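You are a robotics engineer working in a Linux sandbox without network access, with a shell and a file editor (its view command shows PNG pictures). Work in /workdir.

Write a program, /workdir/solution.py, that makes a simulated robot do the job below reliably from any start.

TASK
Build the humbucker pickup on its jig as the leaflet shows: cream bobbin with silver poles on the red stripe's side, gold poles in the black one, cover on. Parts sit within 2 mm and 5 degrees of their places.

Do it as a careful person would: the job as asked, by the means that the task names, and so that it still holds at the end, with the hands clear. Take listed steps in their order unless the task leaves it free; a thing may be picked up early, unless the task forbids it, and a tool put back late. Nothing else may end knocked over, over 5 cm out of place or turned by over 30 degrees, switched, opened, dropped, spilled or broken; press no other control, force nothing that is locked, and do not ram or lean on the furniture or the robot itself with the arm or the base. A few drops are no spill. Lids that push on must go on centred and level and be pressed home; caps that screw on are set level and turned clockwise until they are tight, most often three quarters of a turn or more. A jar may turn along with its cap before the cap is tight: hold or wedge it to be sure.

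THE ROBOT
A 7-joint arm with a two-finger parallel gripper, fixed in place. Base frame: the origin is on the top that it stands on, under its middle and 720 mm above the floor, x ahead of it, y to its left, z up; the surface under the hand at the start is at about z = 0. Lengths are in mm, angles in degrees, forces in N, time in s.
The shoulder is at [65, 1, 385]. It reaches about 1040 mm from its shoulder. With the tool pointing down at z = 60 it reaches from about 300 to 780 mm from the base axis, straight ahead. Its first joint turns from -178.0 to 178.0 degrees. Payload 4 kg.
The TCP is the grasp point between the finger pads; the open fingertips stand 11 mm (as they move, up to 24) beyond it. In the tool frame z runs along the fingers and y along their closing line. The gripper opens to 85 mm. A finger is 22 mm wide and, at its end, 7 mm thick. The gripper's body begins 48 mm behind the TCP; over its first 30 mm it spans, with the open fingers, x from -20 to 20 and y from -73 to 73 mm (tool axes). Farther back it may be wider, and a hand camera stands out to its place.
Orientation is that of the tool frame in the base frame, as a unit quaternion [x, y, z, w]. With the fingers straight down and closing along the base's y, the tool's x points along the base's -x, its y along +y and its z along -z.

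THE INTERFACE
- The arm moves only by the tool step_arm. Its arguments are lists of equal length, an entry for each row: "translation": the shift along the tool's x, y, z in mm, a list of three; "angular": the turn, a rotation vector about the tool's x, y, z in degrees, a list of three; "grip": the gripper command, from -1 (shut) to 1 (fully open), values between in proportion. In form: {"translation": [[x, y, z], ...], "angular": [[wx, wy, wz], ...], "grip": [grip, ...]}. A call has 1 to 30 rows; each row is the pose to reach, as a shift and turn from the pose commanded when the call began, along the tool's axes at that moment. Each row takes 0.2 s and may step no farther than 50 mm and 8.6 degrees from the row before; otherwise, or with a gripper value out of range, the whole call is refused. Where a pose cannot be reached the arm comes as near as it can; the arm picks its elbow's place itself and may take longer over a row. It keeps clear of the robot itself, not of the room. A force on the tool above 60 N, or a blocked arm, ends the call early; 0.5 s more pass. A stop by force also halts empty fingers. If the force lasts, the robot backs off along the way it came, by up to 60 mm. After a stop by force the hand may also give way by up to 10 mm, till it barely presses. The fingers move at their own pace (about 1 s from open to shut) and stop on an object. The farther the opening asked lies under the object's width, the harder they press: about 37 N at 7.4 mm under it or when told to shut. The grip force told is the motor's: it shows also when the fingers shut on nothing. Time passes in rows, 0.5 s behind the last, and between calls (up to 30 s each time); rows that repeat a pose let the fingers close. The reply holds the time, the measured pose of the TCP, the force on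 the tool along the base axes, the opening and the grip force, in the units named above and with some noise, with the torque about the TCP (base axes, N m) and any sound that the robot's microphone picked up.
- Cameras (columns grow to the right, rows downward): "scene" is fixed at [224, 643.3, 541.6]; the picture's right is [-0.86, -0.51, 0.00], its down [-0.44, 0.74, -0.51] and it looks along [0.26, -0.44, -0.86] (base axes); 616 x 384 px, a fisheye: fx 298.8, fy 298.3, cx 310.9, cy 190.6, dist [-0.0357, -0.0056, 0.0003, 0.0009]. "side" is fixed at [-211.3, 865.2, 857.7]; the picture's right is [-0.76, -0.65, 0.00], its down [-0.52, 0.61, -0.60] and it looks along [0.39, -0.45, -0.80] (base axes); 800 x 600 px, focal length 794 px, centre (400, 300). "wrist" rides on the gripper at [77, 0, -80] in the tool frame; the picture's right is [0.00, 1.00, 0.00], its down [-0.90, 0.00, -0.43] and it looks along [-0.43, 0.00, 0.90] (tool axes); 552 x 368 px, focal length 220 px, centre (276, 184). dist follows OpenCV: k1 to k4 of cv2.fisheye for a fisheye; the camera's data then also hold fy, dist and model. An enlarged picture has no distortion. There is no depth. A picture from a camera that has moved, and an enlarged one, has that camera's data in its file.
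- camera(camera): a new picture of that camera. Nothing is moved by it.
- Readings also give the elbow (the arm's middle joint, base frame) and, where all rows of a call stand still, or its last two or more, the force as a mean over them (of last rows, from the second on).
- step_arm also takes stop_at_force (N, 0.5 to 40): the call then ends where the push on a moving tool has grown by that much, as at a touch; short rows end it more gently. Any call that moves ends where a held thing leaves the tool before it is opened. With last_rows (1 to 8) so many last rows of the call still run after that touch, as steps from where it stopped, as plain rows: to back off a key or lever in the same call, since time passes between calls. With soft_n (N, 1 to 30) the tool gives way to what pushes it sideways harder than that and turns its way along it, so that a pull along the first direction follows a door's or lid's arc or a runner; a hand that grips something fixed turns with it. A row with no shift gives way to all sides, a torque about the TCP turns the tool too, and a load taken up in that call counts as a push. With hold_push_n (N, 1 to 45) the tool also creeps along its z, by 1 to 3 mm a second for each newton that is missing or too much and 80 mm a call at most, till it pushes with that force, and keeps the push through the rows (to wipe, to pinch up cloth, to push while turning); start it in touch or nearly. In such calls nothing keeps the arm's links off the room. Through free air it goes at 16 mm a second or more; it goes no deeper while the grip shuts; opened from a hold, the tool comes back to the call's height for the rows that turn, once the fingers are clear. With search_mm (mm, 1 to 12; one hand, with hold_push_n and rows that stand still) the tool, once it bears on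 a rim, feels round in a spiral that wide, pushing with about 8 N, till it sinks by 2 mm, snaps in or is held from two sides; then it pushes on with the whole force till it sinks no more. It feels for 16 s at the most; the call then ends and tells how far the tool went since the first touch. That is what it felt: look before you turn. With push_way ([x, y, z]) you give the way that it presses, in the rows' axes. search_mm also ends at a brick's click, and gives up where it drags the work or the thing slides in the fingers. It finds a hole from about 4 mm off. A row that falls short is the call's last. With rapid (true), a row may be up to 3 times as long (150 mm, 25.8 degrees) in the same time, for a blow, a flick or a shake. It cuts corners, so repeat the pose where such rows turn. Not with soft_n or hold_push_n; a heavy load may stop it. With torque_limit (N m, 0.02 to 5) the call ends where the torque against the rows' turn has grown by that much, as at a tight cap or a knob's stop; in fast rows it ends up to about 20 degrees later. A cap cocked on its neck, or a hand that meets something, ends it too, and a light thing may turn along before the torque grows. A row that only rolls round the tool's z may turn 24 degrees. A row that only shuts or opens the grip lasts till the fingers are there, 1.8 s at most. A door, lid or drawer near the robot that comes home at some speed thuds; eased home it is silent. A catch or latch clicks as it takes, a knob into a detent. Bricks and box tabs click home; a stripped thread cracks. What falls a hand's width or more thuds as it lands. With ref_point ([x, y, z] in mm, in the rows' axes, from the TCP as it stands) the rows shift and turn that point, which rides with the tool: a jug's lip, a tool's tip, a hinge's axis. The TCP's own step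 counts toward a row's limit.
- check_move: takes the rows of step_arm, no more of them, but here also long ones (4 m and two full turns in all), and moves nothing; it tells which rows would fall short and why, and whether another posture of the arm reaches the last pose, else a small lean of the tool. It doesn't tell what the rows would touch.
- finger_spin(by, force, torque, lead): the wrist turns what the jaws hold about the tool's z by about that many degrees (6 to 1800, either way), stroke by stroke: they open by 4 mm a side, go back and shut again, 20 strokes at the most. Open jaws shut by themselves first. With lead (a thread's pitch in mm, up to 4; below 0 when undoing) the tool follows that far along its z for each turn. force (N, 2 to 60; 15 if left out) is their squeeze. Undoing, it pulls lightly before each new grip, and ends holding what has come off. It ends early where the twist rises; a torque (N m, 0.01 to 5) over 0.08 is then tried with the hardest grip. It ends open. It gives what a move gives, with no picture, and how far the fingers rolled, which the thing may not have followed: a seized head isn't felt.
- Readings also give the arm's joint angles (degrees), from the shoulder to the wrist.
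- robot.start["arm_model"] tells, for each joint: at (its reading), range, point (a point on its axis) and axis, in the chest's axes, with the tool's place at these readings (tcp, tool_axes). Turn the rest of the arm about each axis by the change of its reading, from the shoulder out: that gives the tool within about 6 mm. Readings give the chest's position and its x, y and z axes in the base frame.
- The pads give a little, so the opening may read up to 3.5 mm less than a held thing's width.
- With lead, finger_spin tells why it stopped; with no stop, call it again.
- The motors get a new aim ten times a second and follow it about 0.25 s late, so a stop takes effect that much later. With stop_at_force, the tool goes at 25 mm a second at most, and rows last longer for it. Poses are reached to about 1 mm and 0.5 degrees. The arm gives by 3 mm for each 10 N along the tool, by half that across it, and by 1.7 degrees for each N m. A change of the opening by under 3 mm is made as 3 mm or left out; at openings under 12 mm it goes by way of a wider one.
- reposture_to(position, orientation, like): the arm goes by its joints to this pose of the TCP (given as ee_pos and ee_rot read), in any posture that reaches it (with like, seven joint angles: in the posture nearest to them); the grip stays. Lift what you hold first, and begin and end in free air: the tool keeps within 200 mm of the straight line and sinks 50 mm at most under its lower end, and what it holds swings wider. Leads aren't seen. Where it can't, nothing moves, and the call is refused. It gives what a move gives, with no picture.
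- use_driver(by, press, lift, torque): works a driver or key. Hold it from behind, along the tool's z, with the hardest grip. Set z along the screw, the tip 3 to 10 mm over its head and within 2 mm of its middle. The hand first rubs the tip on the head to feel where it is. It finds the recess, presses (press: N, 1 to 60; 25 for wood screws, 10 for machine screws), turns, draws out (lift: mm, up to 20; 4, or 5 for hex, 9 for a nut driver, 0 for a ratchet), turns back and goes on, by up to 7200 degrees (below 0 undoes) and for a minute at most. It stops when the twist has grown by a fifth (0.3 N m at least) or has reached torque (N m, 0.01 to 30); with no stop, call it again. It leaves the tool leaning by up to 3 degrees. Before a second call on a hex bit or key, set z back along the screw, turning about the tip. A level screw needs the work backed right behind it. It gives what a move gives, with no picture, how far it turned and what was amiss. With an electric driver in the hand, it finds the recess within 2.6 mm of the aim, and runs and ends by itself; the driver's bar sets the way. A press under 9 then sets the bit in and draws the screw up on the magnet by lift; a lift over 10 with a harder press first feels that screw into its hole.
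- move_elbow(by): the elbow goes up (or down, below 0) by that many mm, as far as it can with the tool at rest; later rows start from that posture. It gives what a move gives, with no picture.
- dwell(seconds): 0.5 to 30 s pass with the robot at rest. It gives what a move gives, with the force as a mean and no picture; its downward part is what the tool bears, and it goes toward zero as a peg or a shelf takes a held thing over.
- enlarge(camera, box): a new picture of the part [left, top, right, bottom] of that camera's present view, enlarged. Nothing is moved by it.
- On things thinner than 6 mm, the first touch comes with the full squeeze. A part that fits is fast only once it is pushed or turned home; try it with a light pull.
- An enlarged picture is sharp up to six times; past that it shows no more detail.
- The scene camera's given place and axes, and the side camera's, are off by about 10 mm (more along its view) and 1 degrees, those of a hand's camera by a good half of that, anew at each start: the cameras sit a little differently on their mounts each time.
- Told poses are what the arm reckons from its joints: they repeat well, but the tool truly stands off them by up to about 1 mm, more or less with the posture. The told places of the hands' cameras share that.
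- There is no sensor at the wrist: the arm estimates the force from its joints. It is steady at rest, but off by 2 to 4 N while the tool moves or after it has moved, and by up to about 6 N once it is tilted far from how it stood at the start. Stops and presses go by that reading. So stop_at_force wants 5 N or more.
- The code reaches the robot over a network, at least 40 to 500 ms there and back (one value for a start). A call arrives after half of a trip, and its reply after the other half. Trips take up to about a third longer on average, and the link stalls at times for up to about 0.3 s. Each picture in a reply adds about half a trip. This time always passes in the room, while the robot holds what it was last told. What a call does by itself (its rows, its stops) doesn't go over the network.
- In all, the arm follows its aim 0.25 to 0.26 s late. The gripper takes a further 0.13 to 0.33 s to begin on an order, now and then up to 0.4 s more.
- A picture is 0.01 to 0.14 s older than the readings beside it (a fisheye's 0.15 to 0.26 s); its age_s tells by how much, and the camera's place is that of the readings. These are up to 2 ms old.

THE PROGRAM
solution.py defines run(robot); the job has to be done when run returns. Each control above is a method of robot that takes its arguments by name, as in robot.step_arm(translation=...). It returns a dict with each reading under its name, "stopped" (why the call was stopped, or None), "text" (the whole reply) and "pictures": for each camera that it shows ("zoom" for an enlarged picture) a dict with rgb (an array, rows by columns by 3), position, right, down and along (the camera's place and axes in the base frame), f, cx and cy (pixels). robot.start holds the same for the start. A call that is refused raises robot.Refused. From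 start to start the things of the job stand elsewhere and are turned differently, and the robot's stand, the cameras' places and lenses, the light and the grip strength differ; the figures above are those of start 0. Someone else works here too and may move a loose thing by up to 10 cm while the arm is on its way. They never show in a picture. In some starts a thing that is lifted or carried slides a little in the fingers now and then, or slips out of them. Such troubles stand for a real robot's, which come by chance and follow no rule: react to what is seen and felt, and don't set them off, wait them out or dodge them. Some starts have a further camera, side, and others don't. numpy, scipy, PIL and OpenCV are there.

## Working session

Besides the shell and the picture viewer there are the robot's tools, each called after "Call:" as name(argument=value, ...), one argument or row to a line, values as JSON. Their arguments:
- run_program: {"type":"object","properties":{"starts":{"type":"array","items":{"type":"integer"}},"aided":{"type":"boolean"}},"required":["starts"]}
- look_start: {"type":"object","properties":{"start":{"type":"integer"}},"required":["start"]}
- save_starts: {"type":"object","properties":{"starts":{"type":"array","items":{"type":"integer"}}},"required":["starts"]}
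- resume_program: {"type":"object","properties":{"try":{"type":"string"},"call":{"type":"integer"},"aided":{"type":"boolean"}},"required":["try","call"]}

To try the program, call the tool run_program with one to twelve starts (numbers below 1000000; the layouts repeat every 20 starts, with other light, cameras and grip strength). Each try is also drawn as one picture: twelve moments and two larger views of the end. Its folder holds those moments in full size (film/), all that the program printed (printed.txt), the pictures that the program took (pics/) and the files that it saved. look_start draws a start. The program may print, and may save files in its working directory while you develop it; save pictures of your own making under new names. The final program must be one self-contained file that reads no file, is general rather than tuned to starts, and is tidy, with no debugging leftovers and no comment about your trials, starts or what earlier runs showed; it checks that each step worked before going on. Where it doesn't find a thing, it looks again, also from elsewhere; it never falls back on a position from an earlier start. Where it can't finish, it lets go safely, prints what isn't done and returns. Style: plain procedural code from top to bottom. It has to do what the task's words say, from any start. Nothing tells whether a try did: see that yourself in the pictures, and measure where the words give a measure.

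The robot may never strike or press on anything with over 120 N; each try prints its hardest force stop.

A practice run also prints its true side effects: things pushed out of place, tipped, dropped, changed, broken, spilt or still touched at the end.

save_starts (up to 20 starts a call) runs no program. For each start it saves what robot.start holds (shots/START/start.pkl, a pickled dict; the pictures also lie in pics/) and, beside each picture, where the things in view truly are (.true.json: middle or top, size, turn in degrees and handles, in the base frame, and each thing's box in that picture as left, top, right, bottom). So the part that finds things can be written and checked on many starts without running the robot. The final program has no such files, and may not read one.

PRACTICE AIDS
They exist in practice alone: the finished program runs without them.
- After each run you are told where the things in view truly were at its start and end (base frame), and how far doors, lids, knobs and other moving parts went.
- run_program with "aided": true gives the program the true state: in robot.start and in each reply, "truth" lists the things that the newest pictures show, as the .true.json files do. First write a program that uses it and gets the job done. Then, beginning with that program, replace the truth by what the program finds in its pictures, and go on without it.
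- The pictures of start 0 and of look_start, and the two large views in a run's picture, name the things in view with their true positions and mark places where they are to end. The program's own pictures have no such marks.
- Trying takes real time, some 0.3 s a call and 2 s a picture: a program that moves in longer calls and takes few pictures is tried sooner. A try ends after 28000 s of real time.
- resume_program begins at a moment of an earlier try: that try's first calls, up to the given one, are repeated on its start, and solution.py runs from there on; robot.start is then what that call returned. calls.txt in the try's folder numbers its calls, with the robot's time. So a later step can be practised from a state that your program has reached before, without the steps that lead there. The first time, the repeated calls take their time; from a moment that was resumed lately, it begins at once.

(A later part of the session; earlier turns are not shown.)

```bash
cd /workdir; ls src; cat sheet.py
```

```text
1_geometry.py
2_outlines.py
3_vision.py
4_room.py
5_motion.py
6_station.py
7_parts.py
8_planning.py
9_job.py
import sys, glob, os
from PIL import Image, ImageDraw
d, lo, hi, out = sys.argv[1], int(sys.argv[2]), int(sys.argv[3]), sys.argv[4]
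cols = int(sys.argv[5]) if len(sys.argv) > 5 else 4
w = int(sys.argv[6]) if len(sys.argv) > 6 else 480
fs = [f for f in sorted(glob.glob(d + '/pics/*_zoom.png'), key=lambda f:int(os.path.basename(f).split('_')[0])) if lo <= int(os.path.basename(f).split('_')[0]) <= hi]
h = w * 2 // 3
S = Image.new('RGB', (cols * w, (len(fs) + cols - 1) // cols * h))
for i, f in enumerate(fs):
    im = Image.open(f).convert('RGB').resize((w, h), Image.LANCZOS)
    ImageDraw.Draw(im).text((4, 4), os.path.basename(f), fill=(255, 0, 0))
    S.paste(im, (i % cols * w, i // cols * h))
S.save(out)
print(len(fs), S.size)
```

```bash
cd /workdir && python3 sheet.py runs/038_start925 137 182 out.png 3 600 && cat src/5_motion.py
```

```text
9 (1800, 1200)
# ---------------------------------------------------------------- moving

def note(cell, reply):
    """Keeps the readings of a reply."""
    cell.tool = shift(*reply["ee_pos"])
    cell.tool[:3, :3] = Rotation.from_quat(reply["ee_rot"]).as_matrix()
    cell.reading = reply
    return reply


def as_rows(cell, poses):
    rows = np.array([to_vector(inv(cell.aim) @ pose) for pose in poses])
    for before, row in zip(rows, rows[1:]):
        if norm(row[3:] - before[3:]) > 180:
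            row[3:] *= 1 - 360 / max(norm(row[3:]), 1e-6)
    return dict(translation=rows[:, :3].tolist(), angular=rows[:, 3:].tolist(),
                grip=[2 * cell.opening / FULL_OPENING - 1] * len(rows))


def send(cell, poses, **options):
    """Runs the poses as rows and tells why they were stopped, if they were.

    Rows count from the commanded pose, which is not told: it is carried along and averaged with
    the readings, which scatter round it."""
    for first in range(0, len(poses), 20):
        chunk = poses[first:first + 20]
        reply = note(cell, cell.robot.step_arm(**as_rows(cell, chunk), **options))
        miss = to_vector(inv(chunk[-1]) @ cell.tool)
        unloaded = norm(reply["force"]) < 7
        fell_short = norm(miss[:3]) > (4 if unloaded else 20) or norm(miss[3:]) > 4
        if reply["stopped"] or fell_short or "hold_push_n" in options:
            cell.aim, cell.readings = cell.tool, 1
            return reply["stopped"] or ("the arm fell short" if fell_short else None)
        cell.readings += 1
        cell.aim = chunk[-1] @ from_vector(miss * max(0.15, 1 / cell.readings) * unloaded)
    return None


def line_to(start, goal, step, swing=6.0):
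    change = to_vector(inv(start) @ goal)
    count = int(np.ceil(max(norm(change[:3]) / step, norm(change[3:]) / swing, 1e-6)))
    return [start @ from_vector(change * (k + 1) / count) for k in range(count)]


def glide(cell, goal, step=12.0, **options):
    """Goes straight to a pose near by."""
    return send(cell, line_to(cell.aim, goal, step) + [goal], **options)


def set_opening(cell, opening):
    cell.opening = float(np.clip(opening, 0, FULL_OPENING))
    if abs(cell.reading["grip_width"] - cell.opening) > 1:
        send(cell, [cell.aim] * 4)


def rise(cell, height):
    """Backs straight up until the TCP is at least this high."""
    if cell.aim[2, 3] < height:
        glide(cell, shift(z=height - cell.aim[2, 3]) @ cell.aim, 25)


def to_polar(pose):
    """Radius, bearing and height of the TCP, the tool's lean, and its yaw from straight outward."""
    x, y, z = pose[:3, 3] - [*SHOULDER[:2], 0]
    bearing = np.degrees(np.arctan2(y, x))
    local = turn(z=-bearing) @ pose
    lean = align(np.array([0.0, 0.0, -1.0]), local[:3, 2])
    return np.r_[np.hypot(x, y), bearing, z, to_vector(lean)[3:5], yaw_of(inv(lean) @ local)]


def from_polar(polar):
    radius, bearing, z, lean_x, lean_y, yaw = polar
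    return (shift(*SHOULDER[:2]) @ turn(z=bearing) @ shift(radius, 0, z) @ turn(lean_x, lean_y)
            @ pointing_down((0, 0, 0), yaw))


def strain(pose, slack=0.0):
    """How awkward the pose is for the arm: 0 when easy, infinite when out of reach."""
    stretch = norm(apply(pose, (0, 0, -WRIST_TO_TCP)) - SHOULDER)
    _, _, _, lean_x, lean_y, yaw = to_polar(pose)
    if not 262 - slack < stretch < 716 + slack or abs(yaw) > 155 + slack:
        return np.inf
    return (max(0, 290 - stretch, stretch - 690) / 30 + max(0, abs(yaw) + abs(lean_x) / 2 - 90) / 30
            + max(0, -lean_y - 30) * max(0, stretch - 600) / 3000)


def sweep(start, goal, step):
    """The poses on a way round the shoulder, on which the wrist never passes its stop."""
    a, b = to_polar(start), to_polar(goal)
    change = b - a
    length = norm([change[0], np.radians(change[1]) * max(a[0], b[0]), change[2]])
    swing = norm(change[3:5]) + abs(change[5]) + abs(change[1])
    count = int(np.ceil(max(length / step, swing / 7.5, 1e-6)))
    return [from_polar(a + change * (k + 1) / count) for k in range(count)]


def route(cell, goal):
    """The lowest free way to the goal, as rows; None if there is none."""
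    start, blocks = cell.aim, obstacles(cell)
    balls = hand_balls(round(cell.reading["grip_width"]), 8)
    if cell.held:
        balls = np.vstack([balls, load_balls(cell.held.shape, cell.held.in_hand)])
    needed = min(9.0, clearance(blocks, balls, [start, goal]) - 0.7)
    step = 22 if cell.held else 40
    front = np.zeros(3) if cell.board is None else -cell.board[:3, 1]
    lowest = min(start[2, 3], goal[2, 3])
    for lift, pull in product((None, 0, 15, 30, 50, 80, 130, 220), (0, 60, 130)):
        if lift is None and (pull or cell.held or lowest < 100):
            continue
        stops = [start, goal]
        if lift is not None:
            level = max(start[2, 3], goal[2, 3], lowest + lift)
            raised = [shift(z=level - end[2, 3]) @ end for end in stops]
            stops = [start, raised[0], *[shift(*front * pull) @ end for end in raised], raised[1], goal]
        legs = [(a, b) for a, b in zip(stops, stops[1:]) if not np.allclose(a, b, atol=1e-3)]
        checked = [goal] + [pose for a, b in legs for pose in sweep(a, b, 12)]
        if all(strain(pose, 12) < np.inf or norm(pose - start) < 60 for pose in checked) \
                and clearance(blocks, balls, checked) > needed:
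            return [pose for a, b in legs for pose in sweep(a, b, step) + [b]] or [goal]
    return None


def arm_can(cell, poses):
    """Asks the robot whether it gets through these poses."""
    stride = int(np.ceil(len(poses) / 28))
    try:
        return "fall short" not in cell.robot.check_move(**as_rows(cell, poses[::-stride][::-1]))["text"]
    except cell.robot.Refused:
        return False


def swing_to(cell, bearing):
    """Turns the arm to this bearing, high over the bench; over the robot's mast if that is in the way."""
    rise(cell, 340)
    away = to_polar(cell.aim)[1]
    away += 30 * np.sign(away - bearing)
    past = np.clip(bearing, away - 80, away + 80)
    over = [(420, away, 340, 0, 0, 0), (460, away, 1050, 0, -90, 0), (460, past, 1050, 0, -90, 0),
            (420, past, 340, 0, 0, 0)]
    for polars in ([(420, bearing, 340, 0, 0, 0)], over):
        stops = [cell.aim] + [from_polar(polar) for polar in polars]
        rows = [pose for a, b in zip(stops, stops[1:]) for pose in sweep(a, b, 40) + [b]]
        if arm_can(cell, rows):
            send(cell, rows)
            return


def raise_elbow(cell):
    """Brings an elbow that has swung aside back over the arm, where it leaves the wrist most room."""
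    arm = apply(cell.tool, (0, 0, -WRIST_TO_TCP)) - SHOULDER
    elbow = np.array(cell.reading["elbow"]) - SHOULDER
    side = np.cross(arm, (0, 0, 1))
    if abs(elbow @ side) > 0.5 * norm(np.cross(arm, elbow)) * norm(side) / norm(arm):
        note(cell, cell.robot.move_elbow(by=150))
        cell.aim, cell.readings = cell.tool, 1


def travel(cell, plans):
    """Goes to the stop of the first plan that the arm can follow to its goal, and returns that plan."""
    raise_elbow(cell)
    barred = []
    for plan in plans:
        if any(alike(plan.goal, goal, 25, 7) for goal in barred):
            continue
        rows = route(cell, plan.stop)
        if rows is not None and arm_can(cell, rows + [plan.goal]):
            stopped = send(cell, rows + [plan.stop])
            if stopped:
                raise Trouble(f"a move was stopped: {stopped}")
            return plan
        barred.append(plan.goal)
        if len(barred) == 30:
            break
    raise Trouble("no free way was found")


def cheapest(plans, surcharge):
    """The plans in the order of their cost plus a surcharge, which is worked out only where needed."""
    queue = [(plan.cost, index, False) for index, plan in enumerate(plans)]
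    heapify(queue)
    while queue and queue[0][0] < np.inf:
        cost, index, complete = heappop(queue)
        if complete:
            yield plans[index]
        else:
            heappush(queue, (cost + surcharge(plans[index]), index, True))


# ---------------------------------------------------------------- looking

NOMINAL_MOUNT = shift(*CAMERA_AT) @ turn(y=-25.47) @ turn(z=90)


def hand_camera(cell, tool):
    """A stand-in for the view that the hand's camera has at this tool pose."""
    return SimpleNamespace(**{**vars(cell.lens), "pose": tool @ NOMINAL_MOUNT @ cell.mount,
                              "tool": tool, "opening": cell.reading["grip_width"]})


def snap(cell, corners):
    """A picture from the hand's camera, enlarged so that these points fill it."""
    camera = hand_camera(cell, cell.tool)
    size = np.array(camera.rgb.shape[1::-1], float)
    pixels = np.clip(to_pixels(camera, apply(inv(camera.pose), corners)) + 0.5, 0, size)
    half = size / 2 * np.clip((np.ptp(pixels, axis=0) / size).max(), 1 / 6, 1)
    middle = np.clip((pixels.min(0) + pixels.max(0)) / 2, half, size - half)
    box = np.r_[middle - half, middle + half].round(1).tolist()
    picture = cell.robot.enlarge(camera="wrist", box=box)["pictures"]["zoom"]
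    return make_view(picture, cell.mount, cell.tool, cell.reading["grip_width"])


def corners_of(frame, half_size):
    return apply(frame, [(x * half_size[0], y * half_size[1], 0) for x in (-1, 1) for y in (-1, 1)])


def viewpoints(cell, corners, offset, yaws):
    """Plans for tool poses, easiest first, that show the corners from about this offset to their middle."""
    middle = corners.mean(0)
    outward = np.r_[middle[:2] - SHOULDER[:2], 0]
    outward /= norm(outward)
    plans = []
    for (rank, yaw), lean, move, farther in product(enumerate(yaws), (0, -12, 12, -24, 24),
                                                    (0, -0.2, 0.2, -0.4, 0.4), (1, 1.3, 1.7)):
        facing = turn(*np.cross(outward, (0, 0, 1)) * lean) @ pointing_down((0, 0, 0), yaw)
        back = turn(z=yaw)[:3, 0] * 0.18 * offset[2]
        tool = shift(*middle + (offset + back + outward * move * offset[2]) * farther) @ facing @ shift(*-CAMERA_AT)
        cost = strain(tool) + rank * 0.3 + abs(lean) / 15 + abs(move) * 4 + (farther - 1) * 4
        plans.append(SimpleNamespace(cost=cost, stop=tool, goal=tool))
    blocks, balls = obstacles(cell), hand_balls(cell.opening, 8)

    def surcharge(plan):
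        usable = in_sight(hand_camera(cell, plan.stop), corners).all() and clearance(blocks, balls, plan.stop) > 12
        return 0 if usable else np.inf

    return cheapest(plans, surcharge)


def look(cell, frame, half_size, offset, yaws):
    corners = corners_of(frame, half_size)
    travel(cell, viewpoints(cell, corners, np.array(offset, float), yaws))
    return snap(cell, corners)


def look_twice(cell, frame, half_size, height, slant=0.35):
    """Two views of a level patch, from over either end of it; from a side where an end is out of reach."""
    yaw = yaw_of(frame)
    yaws = sorted((yaw - 90, yaw + 90), key=lambda option: abs(wrap(option - yaw_of(cell.aim))))
    ends = sorted((-slant, slant), key=lambda end: norm(apply(frame, (end * height, 0, 0)) - cell.aim[:3, 3]))
    views = []
    for x, y in [(end, 0) for end in ends] + [(0, 1.5 * slant), (0, -1.5 * slant)]:
        try:
            views.append(look(cell, frame, half_size, frame[:3, :3] @ (x, y, 1) * height, yaws + [yaw, yaw + 180]))
        except Trouble:
            rise(cell, 150)
        if len(views) == 2:
            return views
    raise Trouble("no free way to a viewpoint was found")
```

View /workdir/out.png

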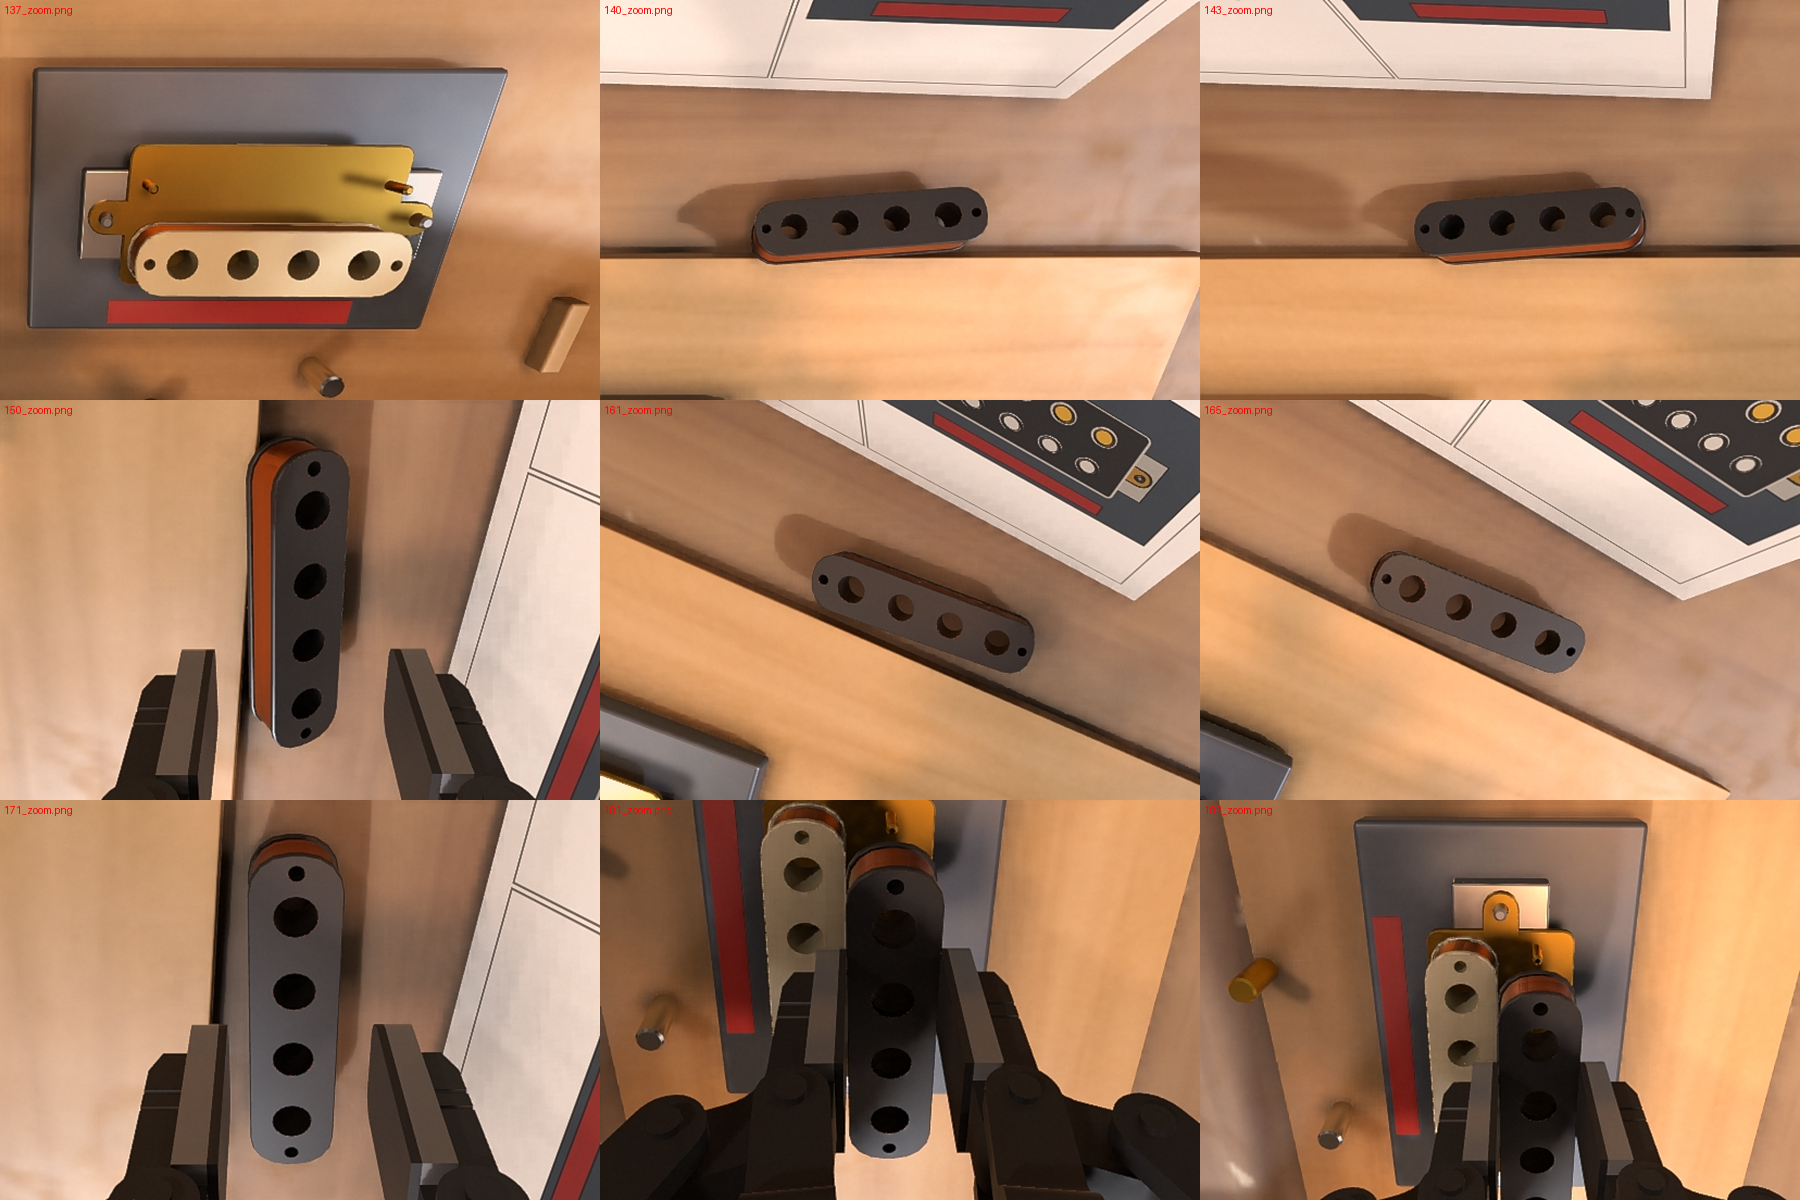

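```bash
cd /workdir && cat src/9_job.py
```

```text
# ---------------------------------------------------------------- watching the build

SEEN_WELL = {"plate": 0.4, "bobbin": 0.5, "edgewise": 0.35, "pole": 0.3, "cover": 0.35}


def surround(shape, pose, margin):
    """The corners of a box round a part."""
    length, width, height = SIZE[shape]
    length = 113 if shape == "plate" else length
    return apply(pose, list(product((-length / 2 - margin, length / 2 + margin),
                                    (-width / 2 - margin, width / 2 + margin), (-height - margin, margin))))


def seat_of(cell, step):
    """Where the step's part belongs. Parts have play on their pins, so a pole goes by its own bobbin."""
    for host in cell.built:
        if step.shape == "pole" and host.shape == "bobbin" and host.step.place[1] == step.place[1]:
            return host.pose @ shift(*np.subtract(step.place, host.step.place))
    return cell.jig @ shift(*step.place)


def move_jig(cell, jig):
    for part in cell.built:
        part.pose = jig @ inv(cell.jig) @ part.pose
    cell.jig = jig


def fit_jig(cell, views):
    """Measures the jig and the parts on it anew; tells whether it is still about where it was."""
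    uncovered = [part for part in cell.built if part.shape != "pole"] if STEPS[-1] in missing(cell) else []
    shape = [("jig", np.eye(4))] + [(part.shape, shift(*part.step.place)) for part in uncovered]
    covered = hidden_by(cell.built + cell.loose + ([cell.held] if cell.held else []))
    poles = [b for part in cell.built if part.shape == "pole" for b in part_blocks(part.shape, part.pose)]

    def hidden(eye, points):
        return covered(eye, points) | (distances(poles, points) < 1.5)

    jig = best_fit(shape, [cell.jig @ shift(x) for x in (0, -2, 2)], views, (1.5, 1.5, 0, 0, 0, 1),
                   (2, 1.5, 1, 0.7, 0.5), hidden=hidden)[0]
    alone, quality = fit("jig", jig, views, (1, 1, 1.5, 0.7, 0.7, 0.5), (2, 1.5, 1, 0.7), hidden=hidden)
    if quality < 0.45 or norm(alone[:2, 3] - jig[:2, 3]) > 2.5:
        return False
    cell.jig = jig
    for part in sorted(cell.built, key=lambda part: part.shape == "pole"):
        part.pose = seat_of(cell, part.step)
        if part.shape == "bobbin":
            pose, quality = fit("bobbin", part.pose, views, (1, 1, 0.7, 0, 0, 1), (1.5, 1, 0.7, 0.5, 0.4),
                                hidden=hidden)
            part.pose = pose if quality > SEEN_WELL["bobbin"] else part.pose
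    return True


def track_jig(cell):
    """The same from where the hand is."""
    return fit_jig(cell, [snap(cell, corners_of(cell.jig @ shift(z=JIG_BASE), (82, 52)))])


def look_at_jig(cell):
    """Two views of the jig, which is searched for if it has been moved."""
    for _ in range(3):
        views = look_twice(cell, cell.jig @ shift(z=35), (85, 55), 170, 0.45)
        if fit_jig(cell, views):
            return views
        yaw = yaw_of(cell.board)
        overview = look(cell, cell.jig, (190, 150), (0, 0, 330), (yaw - 90, yaw + 90, yaw, yaw + 180))
        for _, jig in jig_candidates(overview, cell.jig, (150, 150), 1.2)[:1]:
            move_jig(cell, fit("jig", jig, [overview], (3, 3, 0, 0, 0, 3), (3, 2, 1.5, 1))[0])
    raise Trouble("the jig is not where it was")


def fills_hole(seat, views):
    """Tells a pole from its empty hole by the height at which views from either side show a ring."""
    top, hole = (fit(ring, seat, views, (0.8, 0.8, 0.4, 0, 0, 0), (1.5, 1, 0.7, 0.5))[1]
                 for ring in ("pole top", "hole"))
    return top > hole - 0.38


def seen_at_seat(cell, step, views):
    """The part that these views show in or just over the step's seat, or None."""
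    spread = (0.3, 0.3, 2, 0, 0, 0) if step.shape == "pole" else (0.8, 0.8, 1.5, 2, 2, 0.8)
    hidden = hidden_by([part for part in cell.built if part.step is not step])
    seat = seat_of(cell, step)
    pose, quality = best_fit(step.shape, [seat @ shift(z=z) for z in (0, 3, 6, 9, 12, 14)], views, spread,
                             (1.5, 1, 0.7, 0.5), hidden=hidden)
    height = pose[2, 3] - seat[2, 3]
    if quality < SEEN_WELL[step.shape] or height < -2.5:
        return None
    if step.shape == "pole" and len(views) > 1 and height < 2 and not fills_hole(seat, views):
        return None
    if step.shape == "cover" and bobbin_name(views, seat_of(cell, STEPS[1])) == "cream bobbin":
        return None
    return as_part(step.shape, pose, quality, views)


def is_seated(cell, step, part):
    """Whether this is the step's part, sitting at its seat."""
    if part is None or part.name != step.name:
        return False
    off = to_vector(inv(seat_of(cell, step)) @ part.pose)
    return norm(off[:2]) < 1.8 and off[2] < 1.8 and norm(off[3:]) < 3.5


def count_as_fitted(cell, step, part):
    part.step, part.pose = step, seat_of(cell, step)
    cell.loose = [other for other in cell.loose if not (other.shape == part.shape and overlap(other, part))]
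    cell.built.append(part)


def examine(cell, shape):
    """Looks from both ends at what is in the seats for this shape; tells whether a part sits badly."""
    set_opening(cell, FULL_OPENING)
    views, sits_badly = look_at_jig(cell), False
    for step in STEPS:
        if step.shape == shape:
            cell.built = [part for part in cell.built if part.step is not step]
            part = seen_at_seat(cell, step, views)
            if is_seated(cell, step, part):
                count_as_fitted(cell, step, part)
            elif part is not None:
                part.close_up = sits_badly = True
                cell.loose = [other for other in cell.loose if not overlap(other, part)] + [part]
    return sits_badly


# ---------------------------------------------------------------- handling a part

# A shiny pole in the fingers is this much nearer to the camera's side than its outline looks.
SHINE_OFFSET = 0.7
# Shutting fingers ride up over the thin baseplate unless their tips are sprung this far onto the floor.
TIP_PRESS = 1.5
# Where to aim, attempt by attempt, from where the seat is seen: along and across the fingers' width.
AIM_OFFSETS = ((0, 0), (0, 0), (-0.7, 0), (0.7, 0), (0, -0.5), (0, 0.5), (0, 0))


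def is_gripping(cell):
    return cell.held is not None and cell.reading["grip_width"] > SIZE[cell.held.shape][1] - 3.6


def check_grip(cell):
    if not is_gripping(cell):
        raise Trouble(f"the {cell.held.name} is not in the fingers")


def confirm(cell, part):
    """Looks at the part from just over it; returns how far it stands off what was thought."""
    view = snap(cell, surround(part.shape, part.pose, 6))
    upright_pole = part.shape == "pole" and tilt_of(part.pose) < 10
    guesses = [shift(x, y) @ part.pose for x, y in ((0, 0), (2, 0), (-2, 0), (0, 2), (0, -2))]
    pose, quality = best_fit(part.shape, guesses, [view], (2, 2, 0, 0, 0, 0 if upright_pole else 3),
                             (2, 1.5, 1, 0.7, 0.5), shift(*middle_of(part.shape, part.pose)),
                             hidden_by([other for other in cell.loose + cell.built if other is not part]))
    if part.shape == "pole":
        quality = max(quality, pole_quality(pose, [view]))
    if quality < SEEN_WELL[part.shape] or as_part(part.shape, pose, quality, [view]).name != part.name:
        raise Trouble(f"the {part.name} is not where it was seen")
    change, part.pose = pose @ inv(part.pose), pose
    return change


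def pick(cell, part, step):
    """Takes the part and lifts it; tells whether it has to be set down and taken anew."""
    width = SIZE[part.shape][1]
    cell.mishaps.append(part.pose)
    set_opening(cell, width + 10)
    plan = travel(cell, grasps(cell, part, seat_of(cell, step)))
    cell.mishaps[-1] = plan.goal
    set_opening(cell, plan.opening)
    change = confirm(cell, part)
    stop, goal = change @ plan.stop, change @ plan.goal
    away = way_out(goal)
    sinking = tip_reach(width) - tip_reach(plan.opening)
    on_floor = hand_gap(fixtures(cell), [plan.opening], shift(*away * (-sinking - 1.5)) @ goal) < 0
    glide(cell, stop)
    stopped = glide(cell, shift(*away * (-sinking - 3) * on_floor) @ goal, 3, stop_at_force=7)
    if (cell.tool - goal)[:3, 3] @ away > 2.5:
        glide(cell, stop)
        raise Trouble(f"the fingers met something on their way to the {part.name}")
    if part.shape == "plate" and (stopped or on_floor):
        glide(cell, shift(*away * (sinking - TIP_PRESS)) @ cell.tool)
    elif stopped:
        glide(cell, shift(*away * (sinking + 0.7)) @ cell.tool)
    set_opening(cell, width - 8)
    part.in_hand = squared(part.shape, inv(cell.tool) @ part.pose, cell.reading["grip_width"])
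    cell.loose.remove(part)
    cell.held, gripped_at = part, cell.aim
    check_grip(cell)
    askew = abs(cell.reading["grip_width"] - width) > 1.5
    for height in (7, 30):
        glide(cell, shift(z=height) @ gripped_at, 8)
        check_grip(cell)
        if cell.reading["force"][2] < -7.5:
            glide(cell, gripped_at, 3, stop_at_force=20)
            let_go(cell)
            raise Trouble(f"the {part.name} is caught on something")
    cell.mishaps.pop()
    return plan.regrasp or askew


def measure_in_hand(cell):
    """Finds how the part sits in the fingers, where it may have slid or swung; tells whether it could."""
    check_grip(cell)
    part = cell.held
    part.pose = cell.tool @ part.in_hand
    view = snap(cell, surround(part.shape, part.pose, 7))
    pads = cell.tool @ shift(z=tip_reach(SIZE[part.shape][1]) - 4)
    guesses = [pads @ shift(slide, 0, sink) @ turn(y=swing) @ inv(pads) @ cell.tool @ part.in_hand
               for slide, sink, swing in sorted(product((0, -4, 4), (0, 4), (0, -10, 10)), key=np.count_nonzero)]
    search = [view], (2, 0.6, 1, 1, 2, 0.7), (2.5, 1.5, 1, 0.7, 0.5, 0.4), pads
    # The fingers are centred on the part, which places them in the picture better than the calibration does.
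    rough = inv(cell.tool) @ fit(part.shape, guesses[0], *search)[0]
    view.tool = cell.tool @ shift(y=middle_of(part.shape, rough)[1])
    pose, quality = best_fit(part.shape, guesses, *search)
    if quality <= SEEN_WELL[part.shape]:
        return False
    part.in_hand = shift(SHINE_OFFSET * (part.shape == "pole")) @ inv(cell.tool) @ pose
    part.pose = cell.tool @ part.in_hand
    # A pole's top looks much the same at any swing, so its foot has to bear the fit out.
    return part.shape != "pole" or support("pole foot", pose, [view]) > 0.2


def let_go(cell):
    """Opens the fingers a little and lifts them off the part."""
    cell.held = None
    cell.doubt = cell.tool[:3, 3]
    set_opening(cell, cell.reading["grip_width"] + 6)
    glide(cell, shift(*way_out(cell.aim) * 45) @ cell.aim, 8)


def set_down(cell):
    """Puts the held part on a free stretch of the board."""
    part = cell.held
    measure_in_hand(cell)
    plan = travel(cell, resting_places(cell, part))
    resting = plan.goal @ part.in_hand
    measure_in_hand(cell)
    goal = resting @ inv(part.in_hand)
    glide(cell, shift(z=12) @ goal, 6)
    if glide(cell, shift(z=-4) @ goal, 2, stop_at_force=6):
        glide(cell, shift(z=0.5) @ cell.tool)
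    check_grip(cell)
    part.pose, part.close_up = resting, False
    cell.loose.append(part)
    let_go(cell)
    cell.doubt = resting[:3, 3]


def lower_in(cell, plan, seat, by_feel):
    """Lowers the held part onto its seat, feeling round for the holes if asked; tells whether it is well in."""
    def is_in():
        check_grip(cell)
        return (cell.tool @ cell.held.in_hand)[2, 3] - seat[2, 3] < max(plan.play, 0) + 2

    glide(cell, plan.stop)
    glide(cell, shift(z=-10) @ plan.stop, 5)
    check_grip(cell)
    glide(cell, plan.goal, 1.2, stop_at_force=8)
    if by_feel and not is_in():
        send(cell, [cell.aim] * 3, hold_push_n=8, search_mm=4, push_way=(-cell.aim[2, :3]).tolist())
        if plan.play > 0:
            glide(cell, shift(z=1) @ cell.aim)
    return is_in()


def insert(cell, step):
    """Brings the held part over its seat, aims it by sight, lowers it until it is well in, and lets go."""
    part = cell.held
    plan = travel(cell, placings(cell, part, part.in_hand, seat_of(cell, step)))
    for attempt, offset in enumerate(AIM_OFFSETS, start=1):
        if not measure_in_hand(cell):
            raise Trouble(f"the {part.name} does not sit well in the fingers")
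        if not track_jig(cell):
            raise Trouble("the jig is not where it was")
        seat = shift(*cell.tool[:2, :2] @ offset) @ seat_of(cell, step)
        plans = [again for again in placings(cell, part, part.in_hand, seat) if again.yaw == plan.yaw]
        if not plans:
            break
        plan = plans[0]
        if lower_in(cell, plan, seat, by_feel=attempt == len(AIM_OFFSETS)):
            let_go(cell)
            return
        glide(cell, shift(z=plan.stop[2, 3] - cell.aim[2, 3]) @ cell.aim, 6)
    raise Trouble(f"the {part.name} does not go in")


# ---------------------------------------------------------------- the job

MOST_TRIES = 30


def choose(cell, name):
    """The loose part of this name that is easiest to take, unless one has landed on the build."""
    def in_the_way(part):
        return within(cell.jig, (58, 34), part)

    def difficulty(part):
        mishaps = sum(norm(mishap[:2, 3] - part.pose[:2, 3]) < 25 for mishap in cell.mishaps)
        return mishaps + (tilt_of(part.pose) > 10) * 0.3 - part.quality - 2 * in_the_way(part)

    if all(difficulty(part) > 2 + cell.surveys for part in cell.loose if may_be(part.name, name)):
        survey(cell)
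    stock = [part for part in cell.loose if may_be(part.name, name) or in_the_way(part)]
    if not stock:
        raise Trouble(f"no {name} was found")
    return min(stock, key=difficulty)


def try_step(cell, step):
    """Fits the step's part, or else gets nearer to that; cell.doubt is left at where to look next."""
    part = choose(cell, step.name)
    if not part.close_up and (tilt_of(part.pose) > 4 or part.quality < 0.4):
        look_for(cell, part, middle_of(part.shape, part.pose))
        return
    cell.doubt = middle_of(part.shape, part.pose)
    if pick(cell, part, step) or part.name != step.name:
        set_down(cell)
        return
    insert(cell, step)
    count_as_fitted(cell, step, part)
    looks_right = track_jig(cell) and is_seated(
        cell, step, seen_at_seat(cell, step, [snap(cell, surround(part.shape, part.pose, 12))]))
    if not looks_right or all(other.name != step.name for other in missing(cell)):
        examine(cell, step.shape)
    if step in missing(cell):
        raise Trouble(f"the {step.name} is not seated")
    cell.doubt = None


def clear_up(cell, step):
    """Frees the hand, and looks at the place where things may have changed."""
    if is_gripping(cell):
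        if not track_jig(cell):
            look_at_jig(cell)
        set_down(cell)
    elif cell.held:
        let_go(cell)
    rise(cell, 110)
    sits_badly = norm(cell.doubt[:2] - cell.jig[:2, 3]) < 60 and examine(cell, step.shape)
    if step in missing(cell) and not sits_badly:
        look_for(cell, step, cell.doubt)
    cell.doubt = None


def build(cell):
    """Works through the leaflet's steps; whatever goes wrong is looked at and tried again."""
    step, tries = None, Counter()
    while missing(cell) or cell.doubt is not None:
        if cell.doubt is None:
            step = missing(cell)[0]
        tries[step] += 1
        if tries[step] > MOST_TRIES:
            raise Trouble(f"the {step.name} could not be fitted")
        try:
            if cell.doubt is None:
                try_step(cell, step)
            else:
                clear_up(cell, step)
        except (Trouble, cell.robot.Refused) as trouble:
            print(f"Trying again: {trouble}.")


def give_up(cell):
    """Gets rid of a held part gently: on a free place if there is one, else on whatever is under it."""
    try:
        set_down(cell)
    except (Trouble, cell.robot.Refused):
        glide(cell, shift(z=24 - cell.aim[2, 3]) @ cell.aim, 4, stop_at_force=6)
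        let_go(cell)


def run(robot):
    cell = new_cell(robot)
    try:
        find_station(cell)
        survey(cell)
        build(cell)
        print("The pickup is built.")
    except (Trouble, robot.Refused) as trouble:
        print(f"Stopped: {trouble}. Not fitted: {', '.join(step.name for step in missing(cell))}.")
        if is_gripping(cell):
            give_up(cell)
    rise(cell, 180)
```

```bash
cd /workdir && cat > solution.py <<'EOF'
def run(robot):
    s = robot.start
    print(s["stopped"])
    print(s["text"])
    robot.camera(camera="wrist")
EOF
cat src/8_planning.py
```

```text
# ---------------------------------------------------------------- planning grasps and placings

GRIP_DEPTHS = {"plate": (6, 4, 2.4), "bobbin": (8, 4.4, 3.2), "edgewise": (7, 5),
               "pole": (8, 6, 4.2), "cover": (9, 6, 4)}
ENGAGEMENT = {"plate": 8.7, "bobbin": 10.0, "pole": 14.0, "cover": 14.0}
PAD_HALF_WIDTH, TURNING_LEAN, TOPPLING_LEAN = 11.0, 50.0, 46.0
REGRASP_COST = 6.0


def hand_gap(blocks, openings, tools):
    return min(clearance(blocks, hand_balls(opening), tools) for opening in openings)


def way_out(tool):
    """The most upward direction in which the fingers can leave what is between them."""
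    way = np.array([0, 0, 1]) - tool[:3, 1] * tool[2, 1]
    return way / norm(way)


def squared(shape, in_hand, opening):
    """The pose in the hand that a part takes once the jaws have shut on it to this opening."""
    middle = middle_of(shape, in_hand)
    up = in_hand[:3, 2] * (-1 if in_hand[2, 2] > 0 else 1)
    lie = turn(y=np.degrees(np.arctan2(-up[0], -up[2]))) @ turn(x=180)
    if shape == "pole" and opening > 15:
        lie = turn(z=-90) @ turn(y=-90)
    return shift(middle[0], 0, middle[2]) @ lie @ shift(z=SIZE[shape][2] / 2)


def upright_grasps(part):
    """Ways to take a part from above: cost, whether to regrasp, width between the pads, fingertips' pose."""
    _, width, height = SIZE[part.shape]
    if part.shape == "pole":
        yaws, alongs, rolls = range(0, 360, 15), (0, -5, 5), (0,)
    else:
        yaws, alongs = (0, 180), (0, -12, 12, -24, 24)
        rolls = range(-35, 36, 5) if tilt_of(part.pose) > 4 else (0, -6, 6, -12, 12)
    for yaw, along, roll, pitch in product(yaws, alongs, rolls, (0, -8, 8, -16, 16, -24, 24)):
        askew = abs(roll) > 8
        depths = [height / 2 + more for more in (5, 3.5, 2, 0.5)] if askew else GRIP_DEPTHS[part.shape]
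        for rank, depth in enumerate(depths):
            bite = depth - width / 2 * abs(np.sin(np.radians(roll)))
            cost = (abs(pitch) / 10 + abs(roll) / 5 + abs(along) / max(alongs) * 1.5 + rank * 0.7
                    + 3 * max(0, 3.2 - bite))
            tips = (part.pose @ turn(z=yaw) @ shift(along, 0, -height / 2) @ turn(x=roll)
                    @ shift(z=height / 2 - depth) @ turn(y=pitch) @ turn(x=180))
            yield cost, askew or part.shape == "edgewise", width, tips


def lying_grasps(part):
    """The same for a pole that lies or leans: at a slant by one end, to turn it upright, else square on."""
    middle, width = middle_of("pole", part.pose), SIZE["pole"][1]
    for end, facing, (rank, below) in product((1, -1), (0, 180), enumerate((3.7, 3.0))):
        axis = part.pose[:3, 2] * end
        slope = np.degrees(np.arcsin(axis[2]))
        along_pole = shift(*middle) @ turn(z=np.degrees(np.arctan2(axis[1], axis[0]))) @ turn(y=-slope)
        for lean, corner in product((TURNING_LEAN, TURNING_LEAN + 10, TURNING_LEAN - 5), (4.5, 6, 3)):
            if lean - slope <= TURNING_LEAN + 3:
                cost = abs(lean - TURNING_LEAN) / 8 + abs(corner - 4.5) / 3 + rank + facing / 90
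                yield cost, True, width, (along_pole @ shift(corner, 0, -below) @ turn(y=lean)
                                          @ shift(-PAD_HALF_WIDTH) @ turn(z=180 - facing) @ turn(x=180))
        for lean, along in product((0, 10, 20), (0, 4, 8)):
            yield (5 + lean / 10 + along / 5 + rank, True, width,
                   along_pole @ shift(along, 0, -below) @ turn(y=lean) @ turn(z=facing) @ turn(x=180))
    yield from pinches(part)


def pinches(part):
    """The same from above, by its ends or askew, for a pole that has rolled against something."""
    skin = apply(part.pose, np.vstack([arc(0, 0, -z, POLE_RADIUS, 24)[:, :3]
                                       for z in np.linspace(0, SIZE["pole"][2], 20)]))
    above = shift(*middle_of("pole", part.pose)) @ turn(z=yaw_of(part.pose @ turn(y=-90)))
    radius, bearing = to_polar(above)[:2]
    lean = turn(*turn(z=bearing)[:3, 1] * np.degrees((np.clip(radius, 272, 705) - radius) / WRIST_TO_TCP))
    for angle, along in product(range(0, 360, 10), np.arange(-15, 15.1, 1.5)):
        pads = above @ turn(z=angle) @ shift(along)
        x, y, _ = apply(inv(pads), skin).T
        between = np.abs(x) < PAD_HALF_WIDTH
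        bite = np.ptp(x[between]) if between.any() else 0
        for rank, below in enumerate((3.7, 2.5, 1.5) if bite > 4 else ()):
            cost = 8 + abs((angle + 45) % 90 - 45) / 15 + max(0, 9 - bite) / 2 + abs(along) / 15 + rank
            tips = pads @ shift(0, (y[between].min() + y[between].max()) / 2, -below) @ turn(x=180)
            tips[:3, :3] = lean[:3, :3] @ tips[:3, :3]
            yield cost, True, round(np.ptp(y[between])), tips


def grasps(cell, part, seat):
    """Plans for taking the part, the best first; those that can seat it at once are preferred."""
    width = SIZE[part.shape][1]
    lying = part.shape == "pole" and tilt_of(part.pose) > 10
    plans = []
    for cost, regrasp, span, tips in (lying_grasps if lying else upright_grasps)(part):
        goal = tips @ shift(z=-tip_reach(width))
        stop = shift(*way_out(goal) * 34) @ goal
        turning = abs(to_polar(goal)[5] - to_polar(cell.aim)[5]) / 400
        cost += strain(goal) + turning + REGRASP_COST * regrasp
        plans.append(SimpleNamespace(cost=cost, goal=goal, stop=stop, regrasp=regrasp, span=span))
    others, itself = obstacles(cell, without=part), part_blocks(part.shape, part.pose)[:1]

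    def surcharge(plan):
        way = line_to(plan.stop, plan.goal, 12)
        if strain(plan.stop, 10) == np.inf or hand_gap(others, {width, plan.span}, plan.goal) < 0.6:
            return np.inf
        gaps = {opening: min(hand_gap(others, [opening], way) + 0.5, hand_gap(itself, [opening], plan.goal) - 0.5, 3.5)
                for opening in (plan.span + spare for spare in (4, 6, 10, 15))}
        plan.opening = max(gaps, key=gaps.get)
        if gaps[plan.opening] < 1.1:
            return np.inf
        later = 3.0 * sum(alike(plan.goal, mishap, 15, 20) for mishap in cell.mishaps)
        if not plan.regrasp:
            in_hand = squared(part.shape, inv(plan.goal) @ part.pose, width)
            later += min([REGRASP_COST] + [placing.cost for placing in placings(cell, part, in_hand, seat)])
        return max(0, 3.5 - gaps[plan.opening]) / 2 + later

    return cheapest(plans, surcharge)


def placings(cell, part, in_hand, seat):
    """Plans for bringing a held part to its seat; play tells how far over it the fingers must stop."""
    width = SIZE[part.shape][1]
    blocks, plans = obstacles(cell, without=part), []
    for yaw in (0, 180, 90, -90) if part.shape == "pole" else (0, 180):
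        seated = seat @ turn(z=yaw) @ inv(in_hand)
        if tilt_of(seated) > 30 or strain(seated) == np.inf:
            continue
        for play in np.arange(-3, ENGAGEMENT[part.shape] - 3.9):
            goal = shift(z=play) @ seated
            if hand_gap(blocks, [width, width + 5], goal) > 0.5:
                plans.append(SimpleNamespace(cost=strain(seated) + (abs(yaw) == 90) * 1.5, yaw=yaw, play=play,
                                             goal=goal, stop=shift(z=ENGAGEMENT[part.shape] + 14) @ seated))
                break
    return sorted(plans, key=lambda plan: plan.cost)


def resting_places(cell, part):
    """Plans for setting a held part down on the board or just before it, upright if the hand can.

    A bobbin on its side is leant over so far that it falls flat."""
    length, width, height = SIZE[part.shape]
    upright = tilt_of(part.in_hand) < 95 - TURNING_LEAN + 3
    lie = shift(z=height) if upright else shift(z=POLE_RADIUS) @ turn(y=90) @ shift(z=height / 2)
    if not upright and (lie @ inv(part.in_hand))[2, 2] > 0:
        lie = lie @ turn(z=180)
    if part.shape == "edgewise":
        lie = shift(y=height / 2) @ turn(x=TOPPLING_LEAN) @ shift(0, width / 2, height)
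    load, plans = load_balls(part.shape, part.in_hand), []
    for floor, ys in ((BOARD_TOP, range(-70, 71, 14)), (0, (-140, -160))):
        raised = [b for b in obstacles(cell) if b.top > floor + 1]
        for x, y in product(range(-230, 231, 20), ys):
            spot = cell.board @ shift(x, y, floor)
            room = min(distances(raised, apply(spot, (0, 0, 3))), 270 - abs(x), abs(abs(y) - 100) + 12)
            cost = (max(0, 45 + length / 3 - room) / 8 + abs(to_polar(spot)[0] - (420 if upright else 500)) / 120
                    + norm(spot[:2, 3] - cell.aim[:2, 3]) / 400 + (floor == 0) * 1.5)
            for yaw in range(0, 360, 30 if upright else 180) if room > width / 2 + 14 else ():
                goal = spot @ turn(z=yaw) @ lie @ inv(part.in_hand)
                if (floor_height(cell, apply(goal, load[:, :3])) == floor).all():
                    plans.append(SimpleNamespace(cost=cost + strain(goal) + abs(to_polar(goal)[5]) / 180,
                                                 goal=goal, stop=shift(z=30) @ goal, raised=raised))

    def surcharge(plan):
        gap = min(hand_gap(plan.raised, [width + 12], plan.goal), clearance(plan.raised, load, plan.goal) - 6)
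        return max(0, 12 - gap) / 4 if gap > 4 else np.inf

    return cheapest(plans, surcharge)
```

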